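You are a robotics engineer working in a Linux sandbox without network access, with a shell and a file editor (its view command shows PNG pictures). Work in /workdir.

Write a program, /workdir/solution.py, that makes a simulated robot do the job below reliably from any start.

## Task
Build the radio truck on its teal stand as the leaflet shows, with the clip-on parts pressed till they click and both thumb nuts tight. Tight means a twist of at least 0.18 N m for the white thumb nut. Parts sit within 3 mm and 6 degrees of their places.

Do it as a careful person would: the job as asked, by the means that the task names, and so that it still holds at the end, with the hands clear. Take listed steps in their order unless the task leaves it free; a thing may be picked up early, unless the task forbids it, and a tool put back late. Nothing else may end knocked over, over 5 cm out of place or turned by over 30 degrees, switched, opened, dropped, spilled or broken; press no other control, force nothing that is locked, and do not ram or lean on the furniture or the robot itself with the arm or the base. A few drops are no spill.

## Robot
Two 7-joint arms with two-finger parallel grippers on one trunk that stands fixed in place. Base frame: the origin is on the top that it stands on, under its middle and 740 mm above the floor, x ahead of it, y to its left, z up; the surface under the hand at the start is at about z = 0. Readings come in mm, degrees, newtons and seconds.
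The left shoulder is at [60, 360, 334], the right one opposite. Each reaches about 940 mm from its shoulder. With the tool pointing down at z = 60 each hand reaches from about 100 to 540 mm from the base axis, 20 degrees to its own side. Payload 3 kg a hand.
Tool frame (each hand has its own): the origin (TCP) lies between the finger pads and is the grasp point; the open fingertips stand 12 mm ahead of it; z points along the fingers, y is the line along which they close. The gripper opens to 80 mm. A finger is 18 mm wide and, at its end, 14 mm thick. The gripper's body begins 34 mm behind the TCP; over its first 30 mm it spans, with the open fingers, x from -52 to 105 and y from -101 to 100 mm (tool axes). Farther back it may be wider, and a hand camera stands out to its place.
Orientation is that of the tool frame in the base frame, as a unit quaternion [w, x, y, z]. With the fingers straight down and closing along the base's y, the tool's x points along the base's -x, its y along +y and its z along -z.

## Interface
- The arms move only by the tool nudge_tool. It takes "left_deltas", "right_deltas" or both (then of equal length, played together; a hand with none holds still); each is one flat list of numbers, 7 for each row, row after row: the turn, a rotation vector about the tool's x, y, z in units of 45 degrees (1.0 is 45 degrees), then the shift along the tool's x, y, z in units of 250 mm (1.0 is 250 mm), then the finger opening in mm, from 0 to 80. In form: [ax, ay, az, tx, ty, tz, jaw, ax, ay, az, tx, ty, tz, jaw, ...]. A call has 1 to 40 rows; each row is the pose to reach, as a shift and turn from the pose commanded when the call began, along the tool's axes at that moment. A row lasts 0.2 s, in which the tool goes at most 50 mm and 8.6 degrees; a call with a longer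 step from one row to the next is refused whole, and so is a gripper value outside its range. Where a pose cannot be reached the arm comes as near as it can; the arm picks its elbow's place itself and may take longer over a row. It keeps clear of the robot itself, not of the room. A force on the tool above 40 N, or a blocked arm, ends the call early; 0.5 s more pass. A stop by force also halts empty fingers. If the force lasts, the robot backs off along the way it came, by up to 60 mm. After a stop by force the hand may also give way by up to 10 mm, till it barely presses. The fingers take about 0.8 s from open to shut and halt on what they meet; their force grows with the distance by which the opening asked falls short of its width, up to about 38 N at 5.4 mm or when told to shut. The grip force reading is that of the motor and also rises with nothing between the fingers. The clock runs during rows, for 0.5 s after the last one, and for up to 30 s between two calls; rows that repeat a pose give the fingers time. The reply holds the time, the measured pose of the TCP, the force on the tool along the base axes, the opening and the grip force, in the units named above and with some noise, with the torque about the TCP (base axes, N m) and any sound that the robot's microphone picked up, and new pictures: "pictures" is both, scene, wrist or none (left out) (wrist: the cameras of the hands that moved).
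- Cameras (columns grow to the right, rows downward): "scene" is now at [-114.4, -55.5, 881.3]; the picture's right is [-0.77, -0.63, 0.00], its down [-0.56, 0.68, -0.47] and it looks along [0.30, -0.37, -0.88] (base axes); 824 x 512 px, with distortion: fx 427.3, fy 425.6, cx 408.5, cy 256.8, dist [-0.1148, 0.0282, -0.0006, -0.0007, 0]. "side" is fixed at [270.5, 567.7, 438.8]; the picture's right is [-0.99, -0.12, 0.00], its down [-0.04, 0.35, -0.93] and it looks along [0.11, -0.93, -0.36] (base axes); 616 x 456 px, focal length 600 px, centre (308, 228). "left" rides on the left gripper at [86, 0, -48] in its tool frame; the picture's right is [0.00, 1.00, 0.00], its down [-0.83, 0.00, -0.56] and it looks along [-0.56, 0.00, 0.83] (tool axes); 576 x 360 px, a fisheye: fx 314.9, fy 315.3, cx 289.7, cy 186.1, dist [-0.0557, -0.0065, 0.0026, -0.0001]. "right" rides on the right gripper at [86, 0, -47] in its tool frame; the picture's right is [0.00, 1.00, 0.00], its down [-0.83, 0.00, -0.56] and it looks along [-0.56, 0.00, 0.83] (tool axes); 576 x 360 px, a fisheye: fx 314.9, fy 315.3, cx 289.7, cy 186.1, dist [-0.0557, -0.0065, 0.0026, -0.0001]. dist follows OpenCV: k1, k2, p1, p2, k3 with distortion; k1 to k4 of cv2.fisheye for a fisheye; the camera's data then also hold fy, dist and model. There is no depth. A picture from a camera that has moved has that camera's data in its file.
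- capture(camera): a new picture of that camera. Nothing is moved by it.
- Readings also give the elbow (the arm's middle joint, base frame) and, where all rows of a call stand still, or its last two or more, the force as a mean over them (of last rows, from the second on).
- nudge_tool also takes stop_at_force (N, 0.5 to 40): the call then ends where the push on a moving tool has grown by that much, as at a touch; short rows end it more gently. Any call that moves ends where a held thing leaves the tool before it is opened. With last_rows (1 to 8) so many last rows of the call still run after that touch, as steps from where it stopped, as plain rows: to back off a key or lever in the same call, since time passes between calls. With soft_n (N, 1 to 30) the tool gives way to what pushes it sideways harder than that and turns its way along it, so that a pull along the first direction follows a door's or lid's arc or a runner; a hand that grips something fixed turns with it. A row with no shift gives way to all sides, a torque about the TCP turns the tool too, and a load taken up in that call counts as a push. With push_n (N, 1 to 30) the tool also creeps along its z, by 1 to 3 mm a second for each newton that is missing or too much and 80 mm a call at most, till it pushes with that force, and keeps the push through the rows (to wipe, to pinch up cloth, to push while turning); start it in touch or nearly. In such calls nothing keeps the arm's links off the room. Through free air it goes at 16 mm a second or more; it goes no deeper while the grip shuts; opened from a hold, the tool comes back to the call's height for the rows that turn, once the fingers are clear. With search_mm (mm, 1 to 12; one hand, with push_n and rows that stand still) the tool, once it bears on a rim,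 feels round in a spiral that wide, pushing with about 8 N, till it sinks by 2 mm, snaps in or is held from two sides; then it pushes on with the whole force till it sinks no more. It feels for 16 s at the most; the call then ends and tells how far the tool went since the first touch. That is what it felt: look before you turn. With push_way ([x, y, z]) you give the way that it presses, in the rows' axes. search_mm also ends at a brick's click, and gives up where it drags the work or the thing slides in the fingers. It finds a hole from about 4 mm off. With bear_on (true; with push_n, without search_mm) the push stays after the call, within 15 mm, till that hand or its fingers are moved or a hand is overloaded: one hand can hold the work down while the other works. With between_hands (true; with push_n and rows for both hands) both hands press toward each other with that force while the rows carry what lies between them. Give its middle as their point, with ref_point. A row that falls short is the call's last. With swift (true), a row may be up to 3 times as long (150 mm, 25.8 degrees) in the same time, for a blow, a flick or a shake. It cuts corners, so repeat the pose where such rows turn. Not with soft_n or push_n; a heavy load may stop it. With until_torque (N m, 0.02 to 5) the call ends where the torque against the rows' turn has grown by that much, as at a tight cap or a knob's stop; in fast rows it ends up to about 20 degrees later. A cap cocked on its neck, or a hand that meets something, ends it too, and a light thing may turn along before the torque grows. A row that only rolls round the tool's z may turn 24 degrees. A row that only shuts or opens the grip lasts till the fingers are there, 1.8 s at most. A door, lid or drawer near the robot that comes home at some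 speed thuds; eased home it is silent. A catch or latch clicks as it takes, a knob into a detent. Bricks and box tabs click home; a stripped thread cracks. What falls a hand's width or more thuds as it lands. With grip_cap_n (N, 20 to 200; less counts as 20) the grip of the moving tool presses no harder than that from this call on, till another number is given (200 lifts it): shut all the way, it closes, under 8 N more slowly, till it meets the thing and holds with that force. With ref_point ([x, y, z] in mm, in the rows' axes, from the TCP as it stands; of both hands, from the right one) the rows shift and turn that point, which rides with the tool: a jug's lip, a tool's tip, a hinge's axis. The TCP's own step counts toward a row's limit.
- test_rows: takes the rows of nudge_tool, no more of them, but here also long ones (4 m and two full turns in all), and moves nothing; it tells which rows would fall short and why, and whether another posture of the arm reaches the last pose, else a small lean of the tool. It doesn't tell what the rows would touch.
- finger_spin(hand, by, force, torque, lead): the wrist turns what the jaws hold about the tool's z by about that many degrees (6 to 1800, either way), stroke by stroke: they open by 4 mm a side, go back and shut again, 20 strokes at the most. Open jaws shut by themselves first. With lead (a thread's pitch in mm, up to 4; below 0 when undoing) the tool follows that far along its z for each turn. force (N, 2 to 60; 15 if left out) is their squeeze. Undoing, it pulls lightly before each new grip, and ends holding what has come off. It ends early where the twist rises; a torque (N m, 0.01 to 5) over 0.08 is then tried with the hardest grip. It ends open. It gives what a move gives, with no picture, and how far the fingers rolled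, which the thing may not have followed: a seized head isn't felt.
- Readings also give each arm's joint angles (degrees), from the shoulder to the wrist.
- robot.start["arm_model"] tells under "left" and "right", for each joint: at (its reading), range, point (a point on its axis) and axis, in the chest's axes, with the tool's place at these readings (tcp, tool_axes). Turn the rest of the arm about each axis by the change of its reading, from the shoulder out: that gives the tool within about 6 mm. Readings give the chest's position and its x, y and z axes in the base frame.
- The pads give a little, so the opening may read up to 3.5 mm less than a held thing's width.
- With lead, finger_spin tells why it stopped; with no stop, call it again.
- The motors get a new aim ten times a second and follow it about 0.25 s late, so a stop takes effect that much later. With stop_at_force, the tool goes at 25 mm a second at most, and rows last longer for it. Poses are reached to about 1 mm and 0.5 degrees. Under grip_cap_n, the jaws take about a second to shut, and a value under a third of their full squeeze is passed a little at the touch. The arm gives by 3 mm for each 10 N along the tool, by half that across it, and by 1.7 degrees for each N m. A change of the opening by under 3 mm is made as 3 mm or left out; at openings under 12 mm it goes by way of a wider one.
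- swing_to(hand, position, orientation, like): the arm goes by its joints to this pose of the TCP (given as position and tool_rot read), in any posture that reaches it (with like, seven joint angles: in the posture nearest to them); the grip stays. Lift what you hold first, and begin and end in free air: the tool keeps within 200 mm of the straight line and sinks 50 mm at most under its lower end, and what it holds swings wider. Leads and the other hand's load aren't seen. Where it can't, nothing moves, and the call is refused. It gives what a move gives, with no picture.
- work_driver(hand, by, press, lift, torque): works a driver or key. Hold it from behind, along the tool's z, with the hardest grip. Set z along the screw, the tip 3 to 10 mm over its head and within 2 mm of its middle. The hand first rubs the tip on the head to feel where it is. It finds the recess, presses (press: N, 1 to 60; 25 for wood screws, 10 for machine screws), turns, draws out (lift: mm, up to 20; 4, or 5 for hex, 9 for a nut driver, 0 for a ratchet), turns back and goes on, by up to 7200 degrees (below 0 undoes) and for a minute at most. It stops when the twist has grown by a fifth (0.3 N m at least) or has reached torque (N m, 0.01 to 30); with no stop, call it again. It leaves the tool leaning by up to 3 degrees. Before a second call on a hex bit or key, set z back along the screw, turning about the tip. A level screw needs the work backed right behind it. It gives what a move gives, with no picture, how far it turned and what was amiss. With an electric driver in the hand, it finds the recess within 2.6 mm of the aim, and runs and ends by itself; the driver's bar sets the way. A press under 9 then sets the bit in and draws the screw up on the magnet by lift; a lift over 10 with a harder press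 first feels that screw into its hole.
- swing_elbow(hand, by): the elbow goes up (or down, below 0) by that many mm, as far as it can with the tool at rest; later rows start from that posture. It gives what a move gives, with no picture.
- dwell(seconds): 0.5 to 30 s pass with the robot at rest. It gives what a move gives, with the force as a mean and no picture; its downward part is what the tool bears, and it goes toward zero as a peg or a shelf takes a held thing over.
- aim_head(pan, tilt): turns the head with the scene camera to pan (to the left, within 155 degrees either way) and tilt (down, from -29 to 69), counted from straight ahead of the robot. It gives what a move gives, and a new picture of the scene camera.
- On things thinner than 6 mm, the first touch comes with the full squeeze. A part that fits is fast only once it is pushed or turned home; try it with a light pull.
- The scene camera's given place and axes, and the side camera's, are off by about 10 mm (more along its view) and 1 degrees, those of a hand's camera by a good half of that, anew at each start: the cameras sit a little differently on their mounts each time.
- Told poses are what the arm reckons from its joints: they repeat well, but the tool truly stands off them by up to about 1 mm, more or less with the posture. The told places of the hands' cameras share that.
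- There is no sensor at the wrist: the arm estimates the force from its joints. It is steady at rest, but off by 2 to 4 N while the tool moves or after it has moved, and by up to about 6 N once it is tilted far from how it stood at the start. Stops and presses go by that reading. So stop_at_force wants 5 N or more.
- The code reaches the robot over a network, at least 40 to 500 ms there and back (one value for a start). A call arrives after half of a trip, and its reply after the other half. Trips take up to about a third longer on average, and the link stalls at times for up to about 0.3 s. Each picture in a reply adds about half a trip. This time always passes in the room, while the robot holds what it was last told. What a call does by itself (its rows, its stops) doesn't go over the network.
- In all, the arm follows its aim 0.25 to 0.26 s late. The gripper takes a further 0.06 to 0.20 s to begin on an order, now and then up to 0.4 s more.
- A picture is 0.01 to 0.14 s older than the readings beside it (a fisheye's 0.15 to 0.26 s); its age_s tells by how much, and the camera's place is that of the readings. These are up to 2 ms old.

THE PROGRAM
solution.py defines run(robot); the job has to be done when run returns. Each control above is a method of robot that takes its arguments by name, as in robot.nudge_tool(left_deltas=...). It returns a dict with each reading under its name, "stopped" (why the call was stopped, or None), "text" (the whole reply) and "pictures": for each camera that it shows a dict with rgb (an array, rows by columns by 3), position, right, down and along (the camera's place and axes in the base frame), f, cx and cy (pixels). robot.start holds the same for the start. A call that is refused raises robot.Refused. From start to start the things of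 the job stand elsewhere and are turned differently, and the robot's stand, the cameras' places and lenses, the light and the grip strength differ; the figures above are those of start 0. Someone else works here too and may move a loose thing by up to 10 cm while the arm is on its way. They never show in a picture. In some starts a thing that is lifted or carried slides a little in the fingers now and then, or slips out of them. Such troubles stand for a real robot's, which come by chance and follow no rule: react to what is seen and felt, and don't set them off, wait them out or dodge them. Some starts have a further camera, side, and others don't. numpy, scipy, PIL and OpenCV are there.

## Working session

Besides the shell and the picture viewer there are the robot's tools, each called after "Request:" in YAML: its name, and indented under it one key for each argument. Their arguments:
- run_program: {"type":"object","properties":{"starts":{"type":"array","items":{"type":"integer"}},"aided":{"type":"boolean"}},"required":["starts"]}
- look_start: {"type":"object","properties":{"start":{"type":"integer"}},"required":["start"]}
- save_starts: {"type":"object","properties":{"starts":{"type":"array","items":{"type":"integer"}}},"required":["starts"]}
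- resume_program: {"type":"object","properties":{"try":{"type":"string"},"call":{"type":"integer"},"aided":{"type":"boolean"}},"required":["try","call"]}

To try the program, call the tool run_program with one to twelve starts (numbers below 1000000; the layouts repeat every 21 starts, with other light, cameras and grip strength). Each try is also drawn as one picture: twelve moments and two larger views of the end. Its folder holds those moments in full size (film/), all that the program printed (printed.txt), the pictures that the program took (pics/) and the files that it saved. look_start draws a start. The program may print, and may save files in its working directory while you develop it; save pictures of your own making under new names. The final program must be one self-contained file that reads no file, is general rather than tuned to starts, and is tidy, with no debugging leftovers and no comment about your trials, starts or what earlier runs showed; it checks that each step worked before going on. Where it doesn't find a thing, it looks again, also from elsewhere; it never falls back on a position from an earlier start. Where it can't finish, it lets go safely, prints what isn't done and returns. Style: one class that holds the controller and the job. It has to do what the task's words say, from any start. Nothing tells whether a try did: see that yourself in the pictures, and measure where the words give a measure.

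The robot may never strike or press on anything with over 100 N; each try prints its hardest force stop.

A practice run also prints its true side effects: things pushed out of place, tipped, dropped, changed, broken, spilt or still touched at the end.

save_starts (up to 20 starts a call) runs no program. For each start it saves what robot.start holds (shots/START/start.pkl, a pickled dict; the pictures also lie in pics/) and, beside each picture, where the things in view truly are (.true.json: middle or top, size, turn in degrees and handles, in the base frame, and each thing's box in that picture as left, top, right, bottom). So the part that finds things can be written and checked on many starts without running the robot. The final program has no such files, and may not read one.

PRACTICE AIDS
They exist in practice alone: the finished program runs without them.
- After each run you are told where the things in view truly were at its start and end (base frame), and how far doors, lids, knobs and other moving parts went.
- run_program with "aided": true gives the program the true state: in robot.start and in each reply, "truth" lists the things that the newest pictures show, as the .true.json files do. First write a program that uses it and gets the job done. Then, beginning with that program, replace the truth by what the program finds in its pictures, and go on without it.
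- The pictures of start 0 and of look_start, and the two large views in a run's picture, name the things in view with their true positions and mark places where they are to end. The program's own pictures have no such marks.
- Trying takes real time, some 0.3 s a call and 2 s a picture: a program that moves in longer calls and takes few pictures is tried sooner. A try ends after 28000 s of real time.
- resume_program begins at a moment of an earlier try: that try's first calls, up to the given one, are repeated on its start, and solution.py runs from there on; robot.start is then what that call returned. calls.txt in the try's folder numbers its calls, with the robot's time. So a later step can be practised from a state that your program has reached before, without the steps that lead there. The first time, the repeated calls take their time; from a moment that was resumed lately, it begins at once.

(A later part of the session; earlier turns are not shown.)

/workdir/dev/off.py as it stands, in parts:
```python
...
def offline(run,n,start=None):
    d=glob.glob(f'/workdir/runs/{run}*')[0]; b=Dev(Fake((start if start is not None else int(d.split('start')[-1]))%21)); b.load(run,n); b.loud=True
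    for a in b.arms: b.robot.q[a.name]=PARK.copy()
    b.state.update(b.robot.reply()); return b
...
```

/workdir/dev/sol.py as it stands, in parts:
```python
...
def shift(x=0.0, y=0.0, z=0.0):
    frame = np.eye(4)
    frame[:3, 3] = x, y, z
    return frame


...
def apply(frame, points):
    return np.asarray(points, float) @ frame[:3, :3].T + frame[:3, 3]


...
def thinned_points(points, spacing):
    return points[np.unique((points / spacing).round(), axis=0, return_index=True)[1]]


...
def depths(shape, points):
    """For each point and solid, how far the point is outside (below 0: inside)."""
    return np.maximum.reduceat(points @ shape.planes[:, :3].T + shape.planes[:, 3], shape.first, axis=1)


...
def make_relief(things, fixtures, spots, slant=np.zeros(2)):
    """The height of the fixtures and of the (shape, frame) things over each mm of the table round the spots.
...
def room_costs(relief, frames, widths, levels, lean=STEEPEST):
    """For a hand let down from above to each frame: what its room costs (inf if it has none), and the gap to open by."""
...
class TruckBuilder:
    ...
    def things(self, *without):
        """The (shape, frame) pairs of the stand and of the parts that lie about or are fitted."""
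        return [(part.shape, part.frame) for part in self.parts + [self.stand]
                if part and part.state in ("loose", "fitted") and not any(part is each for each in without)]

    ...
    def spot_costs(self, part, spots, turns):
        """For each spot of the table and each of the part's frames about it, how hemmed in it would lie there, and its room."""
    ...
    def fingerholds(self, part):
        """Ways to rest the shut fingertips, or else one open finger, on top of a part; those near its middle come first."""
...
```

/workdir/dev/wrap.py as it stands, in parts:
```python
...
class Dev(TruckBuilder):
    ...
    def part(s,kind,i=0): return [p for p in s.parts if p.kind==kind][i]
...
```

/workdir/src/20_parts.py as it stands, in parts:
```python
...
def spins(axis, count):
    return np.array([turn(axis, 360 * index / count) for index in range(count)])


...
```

```bash
cd /workdir/dev; cat > /tmp/a.py <<'E'
import sys; sys.path.insert(0,'/workdir/dev')
from off import *
for n in (155,848):
    b=offline('064_start3',n); part=b.part('roll bar'); t=time.time(); self=b
    skin, centre = apply(part.frame, part.shape.skin), apply(part.frame, part.shape.centre) * [1, 1, 0]
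    steps = spins("z", 24)[:, None, :3, 0] * np.arange(0, 197, 6)[:, None]
    frames, swept = np.array([[shift(*step) for step in line] for line in steps]), steps[:, :, None] + thinned_points(skin, 5)
    tree = cKDTree(np.vstack([apply(frame, shape.skin) for shape, frame in self.things(part)]))
    gaps = np.minimum(tree.query(swept)[0], depths(self.fixtures, swept.reshape(-1, 3)).min(1).reshape(swept.shape[:3])).min(2)
    spots = (centre + steps)[..., :2].reshape(-1, 2)
    costs = self.spot_costs(part, spots, (shift(*-centre) @ part.frame)[None])[0].reshape(gaps.shape)
    relief = make_relief(self.things(part), self.fixtures, spots); k=0
    print(n,'cost0',costs[0,0],'best by gap only',((costs[0,0]-costs)*np.cumprod(gaps>5,1)).max(1).round(1))
    for plan in self.fingerholds(part):
        free = np.isfinite(room_costs(relief, frames @ plan.goal, plan.opening, TOUCHING)[0]) & (gaps > min(gaps[0, 0] - 1, 5))
        free[:,0]=True; g=(costs[0,0]-costs)*np.cumprod(free,1); k+=1
        if k<8: print('  ',plan.arm.name,'%.1f'%plan.cost,plan.goal[:3,3].round(),plan.goal[:3,2].round(1),plan.goal[:3,0].round(1),plan.opening,'gain %.2f'%g.max(),steps.reshape(-1,3)[g.argmax()].round(),'g96 %.2f'%g[:,:17].max())
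    print(k,time.time()-t)
E
../py /tmp/a.py 2>&1 | cut -c1-200 | head -40
```

```text
155 cost0 0.37842120192772094 best by gap only [-0.  -0.  -0.  -0.   0.   0.   0.1  0.  -0.  -0.  -0.  -0.  -0.  -0.  -0.   0.  -0.  -0.  -0.  -0.  -0.  -0.  -0.  -0. ]
   left 0.0 [464. -26.  29.] [ 0.  0. -1.] [ 0.8 -0.6  0. ] 0 gain 0.06 [ 0. 18.  0.] g96 0.06
   right 0.0 [464. -26.  29.] [ 0.  0. -1.] [-0.8  0.6  0. ] 0 gain 0.06 [ 0. 18.  0.] g96 0.06
   left 0.0 [459. -20.  30.] [-0.  0. -1.] [-0.7  0.7  0.1] 0 gain 0.06 [ 0. 18.  0.] g96 0.06
   right 0.0 [458. -31.  30.] [-0. -0. -1.] [ 0.8  0.6 -0.1] 0 gain 0.06 [ 0. 18.  0.] g96 0.06
   left 0.0 [458. -21.  30.] [-0.  0. -1.] [ 0.8 -0.6 -0.1] 0 gain 0.06 [ 0. 18.  0.] g96 0.06
   right 0.0 [458. -31.  30.] [-0. -0. -1.] [-0.8 -0.6  0.1] 0 gain 0.06 [ 0. 18.  0.] g96 0.06
   left 0.0 [458. -23.  30.] [-0.1  0.  -1. ] [-0.9  0.4  0.1] 0 gain 0.06 [ 0. 18.  0.] g96 0.06
120 14.695066928863525
848 cost0 0.37842120192772094 best by gap only [-0.  -0.  -0.  -0.   0.   0.   0.1  0.  -0.  -0.  -0.  -0.  -0.  -0.  -0.   0.  -0.  -0.   0.  -0.  -0.  -0.  -0.  -0. ]
   left 0.0 [464. -26.  29.] [ 0.  0. -1.] [0.8 0.6 0. ] 0 gain 0.00 [3. 5. 0.] g96 0.00
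   right 0.0 [464. -26.  29.] [ 0.  0. -1.] [-0.9  0.5  0. ] 0 gain 0.06 [ 0. 18.  0.] g96 0.06
   left 0.0 [458. -23.  30.] [-0.1  0.  -1. ] [-0.9  0.4  0.1] 0 gain 0.06 [ 0. 18.  0.] g96 0.06
   right 0.0 [470. -21.  30.] [ 0.1  0.1 -1. ] [0.8 0.6 0.1] 0 gain 0.02 [0. 6. 0.] g96 0.02
   left 0.0 [458. -24.  30.] [-0.2  0.  -1. ] [-1.   0.3  0.2] 0 gain 0.06 [ 0. 18.  0.] g96 0.06
   right 0.0 [470. -21.  30.] [ 0.1  0.1 -1. ] [0.8 0.6 0.1] 0 gain 0.00 [3. 5. 0.] g96 0.00
   left 0.1 [470. -28.  30.] [ 0.1 -0.1 -1. ] [ 0.9 -0.4  0.2] 0 gain 0.06 [ 0. 18.  0.] g96 0.06
120 17.233959674835205
```

```bash
cd /workdir; wc -l src/*.py; ls runs | tail -12
```

```text
   180 src/10_geo.py
   193 src/20_parts.py
   307 src/30_vision.py
   335 src/35_detect.py
   125 src/40_kin.py
   178 src/45_grip.py
   393 src/50_robot.py
   176 src/55_find.py
   225 src/60_plan.py
   116 src/70_handle.py
   214 src/75_seat.py
   123 src/80_job.py
  2565 total
060_start4
060_start5
060_start7
060_start9
061_start10
062_start5
063_start7
064_start0
064_start10
064_start2
064_start3
065_start10
```

```bash
cd /workdir; cat src/45_grip.py src/60_plan.py
```

```text
# ---------------------------------------------------------------- ways to hold a part, and room for the hand

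# Where the pads may pinch a part: the point between them, the heading of their line, its length and a cost.
PINCHES = {
    "chassis": [((x, 0, 7), 0, 51.8, 0.1 + abs(x) / 120) for x in (0, -20, 20, -36, 36, -48, 48)]
               + [((s * 104, 0, 6), 0, 51.8, 2.5) for s in BOTH] + [((s * 90, 0, 45), 90, 5.8, 3) for s in BOTH],
    "motor": [((3, 3.4, 13), 0, 32.4, 0.2), ((-3, 3.4, 13), 0, 32.4, 0.2), ((0, 3.4, 8), 0, 32.4, 0.6)]
             + [((0, y, 13), 90, 16.8, abs(y - 1) / 15) for y in (1, -7, 8)],
    "battery": [((x, 0, 11), 0, 26.2, abs(x) / 40) for x in (0, -10, 10)] + [((10, 0, 5), 0, 26.2, 0.6)]
               + [((0, y, 11), 90, 45.2, 0.2 + y / 20) for y in (0, 7)],
    "receiver": [((0, 0, 10), 0, 31.6, 0), ((0, 0, 10), 90, 21.6, 0.1), ((0, 8, 11), 90, 21.6, 0.5)]
                + [((5, 0, z), 0, 31.6, 0.5) for z in (5, 11)],
    "geared axle": [((0, s * 43, 0), 90, 55.2, 0) for s in BOTH],
    "plain axle": [((0, 43, 0), 90, 55.2, 0)],
    "bumper": [((-4, 0, 7), 0, 57.6, 0.3), ((-10, 0, 7), 0, 57.6, 0.2), ((4, 0, 7), 0, 52, 0), ((-11, 0, 3), 0, 57.6, 0.6)]
              + [((-4.2, y, 7), 90, 24.3, 0.4) for y in (-17, 0, 17)],
    "bull bar": [((10, 0, 7), 0, 57.2, 0.2), ((-4, 0, 5), 0, 51.8, 0), ((12.8, 0, 22), 0, 39.2, 0.8)]
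                + [((4.4, y, 5), 90, 24.8, 0.5) for y in (-17, 0, 17)],
    "body": [((x, 0, 10), 0, 55.4, abs(x - 10) / 120) for x in (10, -10, 30, -30)] + [((55, 0, 24), 0, 55.4, 0.4)],
    "spare wheel": [((0, 0, 10), 0, 53.6, 0)],
    "nut": [((0, 0, 8), 0, 25.8, 0)],
    "roll bar": [((0, 0, z), 0, 50.6, cost) for z, cost in ((30, 0), (38, 0.1), (46, 0.3))] + [((0, 0, 5), 0, 53.6, 0.5)]
                + [((0, 18, 5), 90, 17.6, 1)],
    "seat": [((0, 0, 8), 0, 33.8, 0), ((-8, 0, 18), 0, 33.4, 0.6), ((0, 0, 7), 90, 25.8, 0.8)]
            + [((0, y, 7), 90, 25.8, 1) for y in (-11, 11)],
    "exhaust": [((0, 0, z), 0, 14, cost) for z, cost in ((17, 0), (23, 0.1), (10, 0.2))],
    "aerial": [((0, 0, 86), 0, 5.8, 0.2), ((0, 0, 11), 0, 13.8, 0), ((0, 0, 15), 0, 13.8, 0.3)],
    "cab": [((x, 0, z), 0, 53.6, cost) for x in (0, -8) for z, cost in ((28, 0), (36, 0.1))] + [((0, 0, 17), 90, 69.4, 0.8)],
    "beacon": [((0, 0, 8), 0, 14.6, 0), ((0, 0, 4), 0, 14.6, 0.6)],
}
# Parts that are held by a soft tyre, which gives by up to 20 mm in the grip.
AXLES = ("geared axle", "plain axle")
# Where the fingertips may press a part home: the point, and the radius of a small top there.
PRESSES = {
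    "motor": ((0, 1, 19.6), 0), "receiver": ((0, 0, 16), 0), "bumper": ((-1, 0, 12), 0), "bull bar": ((12.8, 0, 37.8), 0),
    "roll bar": ((0, 0, 58.3), 0), "seat": ((6, 0, 11.6), 0), "exhaust": ((0, 0, 41.9), 4), "aerial": ((0, 0, 91.2), 3),
    "cab": ((-14, 0, 48.3), 0), "beacon": ((0, 0, 15.4), 6),
}
# The gap on each side of the part, the margin round the fingers, and what so little room costs.
TAKING = ((8, 5, 0), (6, 3, 0.15), (4, 2, 0.5), (3, 1, 1.2))
LEAVING = ((4, 3, 0), (2.5, 2, 0.2), (2, 0, 1.0))
TOUCHING = ((0, 3, 0), (0, 1, 0.6))
STEEPEST = 75


def thinned(solids, spacing):
    shape = make_shape(solids, spacing)
    return np.vstack([shape.edges, thinned_points(shape.skin, spacing)])


FINGER = thinned(hand_solids(0)[2:4], 4.5)
PALM = thinned(hand_solids(0)[4:6] + hand_solids(0)[7:], 12)


def make_holds(shape, pinches):
    """The tool frames, in the part's frame, at which the hand can hold it, with their widths, costs and bearings."""
    holds = []
    for point, heading, width, cost in pinches:
        hand = make_hull(hand_solids(width + 2))
        hand.planes[hand.first[4]:, 3] -= 2
        for flip, lean in np.ndindex(2, 45):
            angle = (lean * 8 + 180) % 360 - 180
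            for side, depth in [(side, depth) for side in (0, -4.5, 4.5) for depth in (4, 7, 9.5)]:
                frame = shift(*point) @ turn("z", heading + 180 * flip) @ DOWN @ turn("y", angle) @ shift(side, 0, -depth)
                holds.append((frame, width, cost + abs(side) / 25 + (depth - 4) ** 2 / 70, heading * 90 + flip * 45 + lean, hand))
    frames, widths, costs, bearings, hands = zip(*holds)
    return Record(frames=np.array(frames), widths=np.array(widths), costs=np.array(costs), bearings=np.array(bearings),
                  hands=hands, shape=shape)


def touch_frames(points, radius, yaws=12, angles=range(-45, 46, 9)):
    """The tool frames at which the shut fingers rest on these points: a small top under one fingertip, else their low edge."""
    leaning = [shift(z=radius * np.tan(np.radians(abs(angle)))) @ DOWN @ turn("y", angle)
               @ shift(*(0, 6) if radius else (8.5 * np.sign(angle), 0), -12) for angle in angles]
    places = np.array([shift(*point) for point in np.atleast_2d(points)])
    return (places[:, None, None] @ spins("z", yaws)[:, None] @ leaning).reshape(-1, 4, 4)


def give(frame, force):
    """How far beyond the frame the tool has to aim to push down with that force; the arm is softest along the tool."""
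    return 0.26 * force * ([0, 0, -1] - frame[2, 2] * frame[:3, 2])


def peck_places():
    """Level shifts that cover the doubt about where the studs are, from the middle out and now and then back there."""
    def ring(radius, first, step):
        return [radius * turn("z", angle)[:3, 0] for angle in range(first, 360, step)]

    middle = [np.zeros(3)]
    return middle + ring(1.6, 0, 120) + middle + ring(1.6, 60, 120) + ring(2.8, 30, 60) + ring(3.2, 0, 60) + middle


def leans(shape, starts, pose):
    """Turns that leave a part, brought from one of the starts, short of the resting pose, into which it will then drop back."""
    found = {0: np.eye(4)}
    for axis in np.cross(starts[:, 2, :3], pose[2, :3]) if (starts[:, 2, :3] @ pose[2, :3]).max() < 0.8 else ():
        for angle in (12, 24, 36) if abs(unit(axis)[:2]).max() > 0.995 else ():
            ups = [pose[2, :3] @ twist(np.r_[0, 0, 0, unit(axis) * (angle + more)])[:3, :3] for more in (0, 10, 12)]
            if (np.diff(((shape.centre - shape.corners) @ np.transpose(ups)).max(0)) > 0).all():
                found[(*unit(axis).round(), angle)] = twist(np.r_[0, 0, 0, unit(axis) * angle])
    return list(found.values())


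def hold_fits(holds, index):
    """Whether the shut hand touches the part with its pads alone."""
    return depths(holds.hands[index], apply(inv(holds.frames[index]), holds.shape.skin)).min() > 0


def make_relief(things, fixtures, spots, slant=np.zeros(2)):
    """The height of the fixtures and of the (shape, frame) things over each mm of the table round the spots.

    Heights are taken along lines that lean by the slant (mm aside for each mm up)."""
    reach = 190 + 200 * abs(slant)
    low = spots.min(0) - reach
    size = ((spots.max(0) + reach - low) // 4 + 1).astype(int)
    origins = np.c_[low + 2 + 4 * np.mgrid[:size[0], :size[1]].reshape(2, -1).T + 400 * slant, np.full(size.prod(), 400)]
    tops = []
    for batch in np.array_split(origins, len(origins) // 5000 + 1):
        enter, leave = cast(fixtures, batch, -np.r_[slant, 1][None])
        tops.append(np.where((enter < leave) & (leave > 0), np.maximum(400 - enter, 0), 0))
    heights, barred = (np.kron((np.vstack(tops) * chosen).max(1).reshape(size), np.ones((4, 4))).astype(np.float32)
                       for chosen in (fixtures.colours != "barred", fixtures.colours == "barred"))
    for shape, frame in things:
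        points = apply(frame, np.vstack([shape.skin, shape.edges]))
        cells = (points[:, :2] - points[:, 2:] * slant - low).astype(int)
        inside = ((cells >= 0) & (cells < heights.shape)).all(1)
        np.maximum.at(heights, tuple(cells[inside].T), points[inside, 2])
    return Record(low=low, slant=slant, heights=cv2.morphologyEx(heights, cv2.MORPH_CLOSE, np.ones((3, 3))), barred=barred, widened={})


def headroom(relief, frames, points, margin):
    """For each frame, how high its lowest points stay over all that lies within the margin of them."""
    if margin not in relief.widened:
        kernel = cv2.getStructuringElement(cv2.MORPH_ELLIPSE, (2 * margin + 1,) * 2)
        relief.widened[margin] = np.maximum(cv2.dilate(relief.heights, kernel), relief.barred)
    shear = shift(*-relief.low)[:3]
    shear[:2, 2] = -relief.slant
    points, rooms = np.c_[points, np.ones(len(points))].T.astype(np.float32), []
    for batch in np.array_split((shear @ frames).astype(np.float32), len(frames) // 200 + 1):
        x, y, z = batch.transpose(1, 0, 2) @ points
        rooms.append((z - relief.widened[margin][x.astype(np.int32), y.astype(np.int32)]).min(1))
    return np.concatenate(rooms)


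def tilt_costs(rows, lean):
    """From the z rows of tool frames, what it costs that the tool leans; inf where that is by more than lean,
    where its fingers would not close level, or where it would touch the table."""
    tilts = np.degrees(np.arccos(np.clip(-rows[..., 2], -1, 1)))
    lowest = (rows @ np.array([(-9, 0, 12, 1), (9, 0, 12, 1), (92, 0, -43, 1), (-53, 0, -40, 1)]).T).min(-1)
    return np.where((tilts < lean) & (abs(rows[..., 1]) < 0.45) & (lowest > 0.9), (tilts / 50) ** 2, np.inf)


def least_costs(holds, frames, costs, lean):
    """For each hold, the least that it can cost at one of the part's frames."""
    order = np.argsort(np.broadcast_to(costs, len(frames)))
    chosen = order[np.unique(frames[order, 2].round(3) + 0.0, axis=0, return_index=True)[1]]
    return (tilt_costs(frames[chosen, 2] @ holds.frames, lean) + np.broadcast_to(costs, len(frames))[chosen]).min(1)


def room_costs(relief, frames, widths, levels, lean=STEEPEST):
    """For a hand let down from above to each frame: what its room costs (inf if it has none), and the gap to open by."""
    size, widths = frames.shape[:-2], np.broadcast_to(widths, frames.shape[:-2]).ravel()
    frames = frames.reshape(-1, 4, 4)
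    costs, gaps = np.full(len(frames), np.inf), np.zeros(len(frames))
    tilts = tilt_costs(frames[:, 2], lean)
    chosen = np.flatnonzero(np.isfinite(tilts))
    for gap, margin, cost in levels:
        gaps[chosen] = np.minimum(gap, 39.8 - widths[chosen] / 2)
        aside = (widths[chosen] / 2 + gaps[chosen])[:, None, None] * (shift(y=1) - np.eye(4))
        room = np.minimum(*(headroom(relief, frames[chosen] @ (np.eye(4) + s * aside), FINGER * [1, s, 1], margin) for s in BOTH))
        costs[chosen[room > 0.9]] = cost + np.maximum(0, 2.5 - room[room > 0.9]) / 6
        chosen = chosen[room <= 0.9]
    chosen = np.flatnonzero(np.isfinite(costs))
    room = headroom(relief, frames[chosen], PALM, 8)
    costs[chosen] += np.where(room > 3, np.maximum(0, 12 - room) / 18, np.inf)
    return (costs + tilts).reshape(size), gaps.reshape(size)

    # ------------------------------------------------------------ planning a move

    def approach(self, arm, frames, costs, load=None, neighbour=PARK, slant=np.zeros(2)):
        """The best way down to one of the tool frames: its index, cost, lowest posture and hovering posture; or None."""
        low, high = self.gauge(arm, None, True, neighbour), self.gauge(arm, load, False, neighbour)
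        distances = norm((frames[:, :3, 3] - 207 * frames[:, :3, 2])[:, :2] - arm.chain.points[0, :2], axis=1)
        for failed, frame in self.failures:
            alike = (norm(frames[:, :3, 3] - frame[:3, 3], axis=1) < 25) & ((frames * frame)[:, :3, :3].sum((1, 2)) > 2.8)
            costs = costs + 2 * alike * (failed is arm)
        chosen = np.flatnonzero(np.isfinite(costs) & (distances < 850))
        chosen = chosen[np.argsort(costs[chosen] + strain(distances[chosen]))[:24]]
        if len(chosen) == 0:
            return None
        joints, extra = self.postures(arm, frames[chosen], low)
        extra += costs[chosen, None]
        for goal, style in np.argwhere(np.isfinite(extra))[np.argsort(extra[np.isfinite(extra)])[:8]]:
            way = [shift(*rise * slant, rise) @ frames[chosen[goal]] for rise in range(15, 250, 15)]
            line, miss = follow(arm.chain, joints[goal, style], way)
            fine, (room, robot) = np.cumprod((miss < 0.5) & (np.minimum(*low(line)) > 6)), high(line)
            hovers = np.flatnonzero(fine * (room > 12) * (robot > min(5, robot[0] - 2)) * (np.arange(len(line)) > 2))
            if len(hovers):
                hover = line[hovers[(np.minimum(robot, 25) - np.arange(len(line)))[hovers].argmax()]]
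                return Record(index=chosen[goal], goal=frames[chosen[goal]], cost=extra[goal, style], slant=slant,
                              posture=joints[goal, style], hover=hover)
        return None

    def plan(self, part, starts, targets, things, lean=STEEPEST, arms=None):
        """The cheapest way for an arm to take the part from one of the starts to one of the targets, or None.

        starts and targets are each frames and their costs; at the target the tool leans by at most lean."""
        holds, best = self.holds[part.kind], None
        bounds = holds.costs + least_costs(holds, *starts, STEEPEST) + least_costs(holds, *targets, lean)
        if np.isinf(bounds.min()):
            return None
        middles = [(frames @ np.r_[part.shape.middle, 1])[:, :2] for frames in (starts[0], targets[0])]
        spans = [np.vstack([each - part.shape.radius, each + part.shape.radius]) for each in middles]
        there = make_relief(things, self.fixtures, spans[1])
        slants, corners = np.array([(0, 0), (0, 0.8), (0, -0.8), (0.8, 0)]), apply(starts[0][0], part.shape.corners)[:, :2]
        rooms = [depths(self.fixtures, np.c_[corners + 50 * slant, np.full(len(corners), 90)]).min() for slant in slants]
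        for slant in slants[(rooms >= rooms[0]) & ((rooms[0] < 60) | ~slants.any(1))]:
            around = make_relief(things, self.fixtures, spans[0], slant)
            for bearing in dict.fromkeys(holds.bearings[np.argsort(bounds)[:np.isfinite(bounds).sum()]]):
                group = np.flatnonzero((holds.bearings == bearing) & np.isfinite(bounds))
                if best and bounds[group].min() > best.cost - 0.4:
                    break
                taking, gaps = room_costs(around, starts[0][:, None] @ holds.frames[group], holds.widths[group], TAKING)
                taking += np.reshape(starts[1], (-1, 1))
                possible = np.isfinite(taking.min(0))
                group, taking, gaps = group[possible], taking[:, possible], gaps[:, possible]
                leaving, slacks = room_costs(there, targets[0][:, None] @ holds.frames[group], holds.widths[group], LEAVING, lean)
                leaving += np.reshape(targets[1], (-1, 1))
                costs = holds.costs[group] + taking.min(0) + leaving.min(0)
                chosen = next((i for i in np.argsort(costs) if np.isfinite(costs[i]) and hold_fits(holds, group[i])), None)
                for arm in arms or self.arms if chosen is not None and not (best and costs[chosen] > best.cost - 0.2) else ():
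                    index, hold = group[chosen], holds.frames[group[chosen]]
                    pick = self.approach(arm, starts[0] @ hold, taking[:, chosen], (part.shape, inv(hold)), slant=slant)
                    place = pick and self.approach(arm, targets[0] @ hold, leaving[:, chosen], (part.shape, inv(hold)))
                    if place and not (best and holds.costs[index] + pick.cost + place.cost > best.cost):
                        best = Record(arm=arm, cost=holds.costs[index] + pick.cost + place.cost, pick=pick, place=place,
                                      start=starts[0][pick.index], target=targets[0][place.index], hold=hold,
                                      width=holds.widths[index], gap=gaps[pick.index, chosen], slack=slacks[place.index, chosen])
            if best:
                break
        return best

    def seat_frame(self, part):
        carrier = part.carrier
        return (carrier.frame if carrier.state == "fitted" else self.seat_frame(carrier)) @ part.seat

    def things_then(self, part):
        """What else will stand about when the part's turn comes."""
        waiting = [each for each in self.parts[:part.step] if each.state != "fitted"]
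        return self.things(part, *waiting) + [(each.shape, self.seat_frame(each)) for each in waiting]

    def plan_fitting(self, part, starts=None):
        """The plan that takes the part straight to its seat when its turn comes, from where it lies or from one of the starts."""
        symmetries, seat = part.shape.symmetries, self.seat_frame(part)
        arms = [self.arms[int(seat[1, 3] < self.stand.frame[1, 3])]] if part.kind in OUTBOARD else self.arms
        lean = 2 if part.kind == "nut" else 66 if part.kind in CLIPPED else 26
        return self.plan(part, starts or (part.frame @ symmetries, 0), (seat @ symmetries, 0), self.things_then(part), lean, arms)

    def spot_costs(self, part, spots, turns):
        """For each spot of the table and each of the part's frames about it, how hemmed in it would lie there, and its room."""
        things = self.things(part) + [(each.shape, self.seat_frame(each)) for each in self.parts if each.state != "fitted"]
        relief = make_relief(things, self.fixtures, spots)
        low, tall = (cv2.distanceTransform((relief.heights < height).astype(np.uint8), cv2.DIST_L2, 3) for height in (2, 44))
        points = thinned_points(part.shape.skin, 8) @ turns[:, :3, :3].transpose(0, 2, 1) + turns[:, None, :3, 3]
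        cells = (spots[:, None, None] + points[..., :2] - relief.low).astype(int)
        room = low[cells[..., 0], cells[..., 1]].min(2)
        costs = np.maximum(0, 1 - tall[tuple((spots - relief.low).astype(int).T)] / 125) + norm(spots - part.frame[:2, 3], axis=1) / 1500
        return costs[:, None] + 2 * np.maximum(0, 1 - room / (70 if points[..., 2].max() > 44 else 35)) ** 2, room

    def free_spots(self, part, pose, shunned=None):
        """Frames at which the part could rest in this pose on the best free spots of the table, and their costs."""
        (x, y), turns = self.stand.frame[:2, 3], spins("z", 12) @ pose
        spots = np.mgrid[130:x + 170:15, max(self.wall + 80, y - 480):self.border - 30:15].reshape(2, -1).T
        costs, room = self.spot_costs(part, spots, turns)
        costs[room < 10] = np.inf
        if shunned:
            high = apply(pose, part.shape.corners)[:, 2].max() > 44
            costs[cdist(spots, apply(shunned.frame, shunned.shape.corners)[:, :2]).min(1) < (130 if high else 65)] = np.inf
        left, right = (strain(norm(spots - arm.chain.points[0, :2], axis=1)) for arm in self.arms)
        free, chosen = costs.min(1), []
        for strains in [left + right, left, left + right, right] * 3:
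            if np.isfinite(free.min()):
                chosen.append((free + 2 * strains).argmin())
                free[norm(spots - spots[chosen[-1]], axis=1) < 60] = np.inf
        pairs = [(spot, yaw) for spot in chosen for yaw in range(12) if costs[spot, yaw] < costs[spot].min() + 1]
        return (np.reshape([shift(*spots[spot]) @ turns[yaw] for spot, yaw in pairs], (-1, 4, 4)),
                np.array([costs[pair] for pair in pairs]))

    def plan_setting(self, part, starts, frames, costs, things):
        """The plan that sets the part down at one of the frames; one that is being turned over may be let go leaning."""
        turns = leans(part.shape, starts[0], frames[0])
        targets = np.concatenate([frames @ each for each in turns])
        targets[:, 2, 3] = -(targets[:, 2, :3] @ part.shape.corners.T).min(1)
        extra = [apart(each, np.eye(4))[1] / 15 for each in turns]
        plan = self.plan(part, starts, (targets, np.add.outer(extra, costs).ravel()), things)
        if plan:
            plan.rest = frames[plan.place.index % len(frames)]
        return plan

    def plan_shift(self, part, shunned=None):
        """A plan that puts the part on a free spot, turned if need be, from where its way is easier; or None.

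        Its "after" is the cost of the move that would follow: to its seat, or else to a handier pose."""
        here, things = (part.frame @ part.shape.symmetries, 0), self.things(part)
        poses = [template.pose for template in part.shape.templates]
        now = max(range(len(poses)), key=lambda index: (here[0][:, 2, :3] @ poses[index][2, :3]).max())
        quarters = [index for index, pose in enumerate(poses) if abs(pose[2, 0]) > 0.95 and poses[now][2, 2] < -0.3]
        spots = {index: self.free_spots(part, poses[index], shunned) for index in {now, 0, *quarters}}

        def onward(starts, goal):
            if goal is None:
                return self.plan_fitting(part, starts)
            return self.plan_setting(part, starts, spots[goal][0][::2], spots[goal][1][::2] + 2, self.things_then(part))

        routes = [(now, None)] * (part.kind in UNSTEADY) + [(0, None), (now, None)]
        routes += [(index, goal) for index in [now] * (now != 0) + quarters for goal in (None, 0)] + [(now, index) for index in quarters]
        found = []
        for index, goal in dict.fromkeys(routes):
            frames, costs = spots[index]
            for _ in range(4 if len(spots[goal or 0][0]) else 0):
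                after = len(frames) and index == now and onward((frames, costs), goal)
                chosen = [after.pick.index] if after else np.arange(len(frames) * (index != now))
                plan = len(chosen) and self.plan_setting(part, here, frames[chosen], costs[chosen], things)
                if not (plan or after):
                    break
                after = after or onward((plan.rest[None], 0), goal)
                if plan and after:
                    plan.after = after.cost - costs[chosen[0]] * (index == now)
                    found.append((plan.cost + plan.after + 3 * (goal is not None), plan))
                    break
                rest = norm(frames[:, :2, 3] - (plan.rest if plan else frames[chosen[0]])[:2, 3], axis=1) > 40
                frames, costs = frames[rest], costs[rest]
            if found and found[-1][1].cost < 5:
                break
        if found:
            return min(found, key=lambda pair: pair[0])[1]
        plan = shunned and len(spots[now][0]) and self.plan_setting(part, here, *spots[now], things)
        if plan:
            plan.after = 20
        return plan or None

    def blocker(self, part):
        """A loose part that leaves the hand too little room at this one, or None."""
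        tree, gaps = cKDTree(apply(part.frame, part.shape.skin)[:, :2]), []
        others = [each for each in self.parts if each.state == "loose" and each is not part]
        for each in others:
            points = apply(each.frame, each.shape.skin)
            gaps.append((tree.query(points[:, :2])[0] / np.where(points[:, 2] > 42, 130, 45)).min())
        near, found = [others[index] for index in np.argsort(gaps) if gaps[index] < 1], None
        for each in near:
            each.state = "ignored"
            if self.plan_fitting(part) or self.plan_shift(part):
                found = each
                break
        for each in near:
            each.state = "loose"
        return found

    def fingerholds(self, part):
        """Ways to rest the shut fingertips, or else one open finger, on top of a part; those near its middle come first."""
        skin, centre = apply(part.frame, part.shape.skin), apply(part.frame, part.shape.centre)
        tops = skin[np.argsort(-skin[:, 2])]
        tops = tops[np.unique(((tops - centre)[:, :2] * 3 / part.shape.radius).round(), axis=0, return_index=True)[1]]
        tops, relief = tops[np.argsort(norm((tops - centre)[:, :2], axis=1))], make_relief(self.things(), self.fixtures, tops[:, :2])
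        for first, last, aside in ((0, 2, 0), (0, 2, 47), (0, 2, -47), (2, 16, 0), (2, 16, 47), (2, 16, -47)):
            frames = touch_frames(tops[min(first, len(tops) - 1):last], 0, 72, range(-60, 61, 3)) @ shift(y=aside)
            costs = room_costs(relief, shift(z=3) @ frames, 80 * bool(aside), TOUCHING)[0]
            order = np.argsort(costs * self.dice.uniform(0.3, 1, len(costs)))[:min(240, np.isfinite(costs).sum())]
            for batch, arm in [(order[index:index + 24], arm) for index in range(0, len(order), 24) for arm in self.by_reach(centre)]:
                plan = self.approach(arm, frames[batch], costs[batch])
                if plan:
                    plan.arm, plan.opening = arm, 80 * bool(aside)
                    yield plan

    def plan_drag(self, part):
        """How a hand, resting on a part, can draw it along the table to where it has more room; or None."""
        skin, centre = apply(part.frame, part.shape.skin), apply(part.frame, part.shape.centre) * [1, 1, 0]
        steps = spins("z", 24)[:, None, :3, 0] * np.arange(0, 97, 6)[:, None]
        frames, swept = np.array([[shift(*step) for step in line] for line in steps]), steps[:, :, None] + thinned_points(skin, 5)
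        tree = cKDTree(np.vstack([apply(frame, shape.skin) for shape, frame in self.things(part)]))
        gaps = np.minimum(tree.query(swept)[0], depths(self.fixtures, swept.reshape(-1, 3)).min(1).reshape(swept.shape[:3])).min(2)
        spots = (centre + steps)[..., :2].reshape(-1, 2)
        costs = self.spot_costs(part, spots, (shift(*-centre) @ part.frame)[None])[0].reshape(gaps.shape)
        relief = make_relief(self.things(part), self.fixtures, spots)
        for plan in self.fingerholds(part):
            free = np.isfinite(room_costs(relief, frames @ plan.goal, plan.opening, TOUCHING)[0]) & (gaps > min(gaps[0, 0] - 1, 5))
            measure = self.gauge(plan.arm, None, True, PARK)
            for line, fine in zip(frames, free):
                joints, miss = follow(plan.arm.chain, plan.posture, line @ plan.goal)
                fine &= (miss < 0.5) & (np.minimum(*measure(joints)) > 6)
            free[:, 0] = True
            gains = (costs[0, 0] - costs) * np.cumprod(free, 1)
            if gains.max() > 0.25:
                plan.step = frames.reshape(-1, 4, 4)[gains.argmax()]
                return plan
        return None

    def truck_distance(self, part):
        """How far the part lies from the outline of the finished truck."""
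        points = abs(apply(inv(self.stand.frame) @ part.frame, part.shape.skin)[:, :2]) - [128, 54]
        return norm(np.maximum(points, 0), axis=1).min()
```

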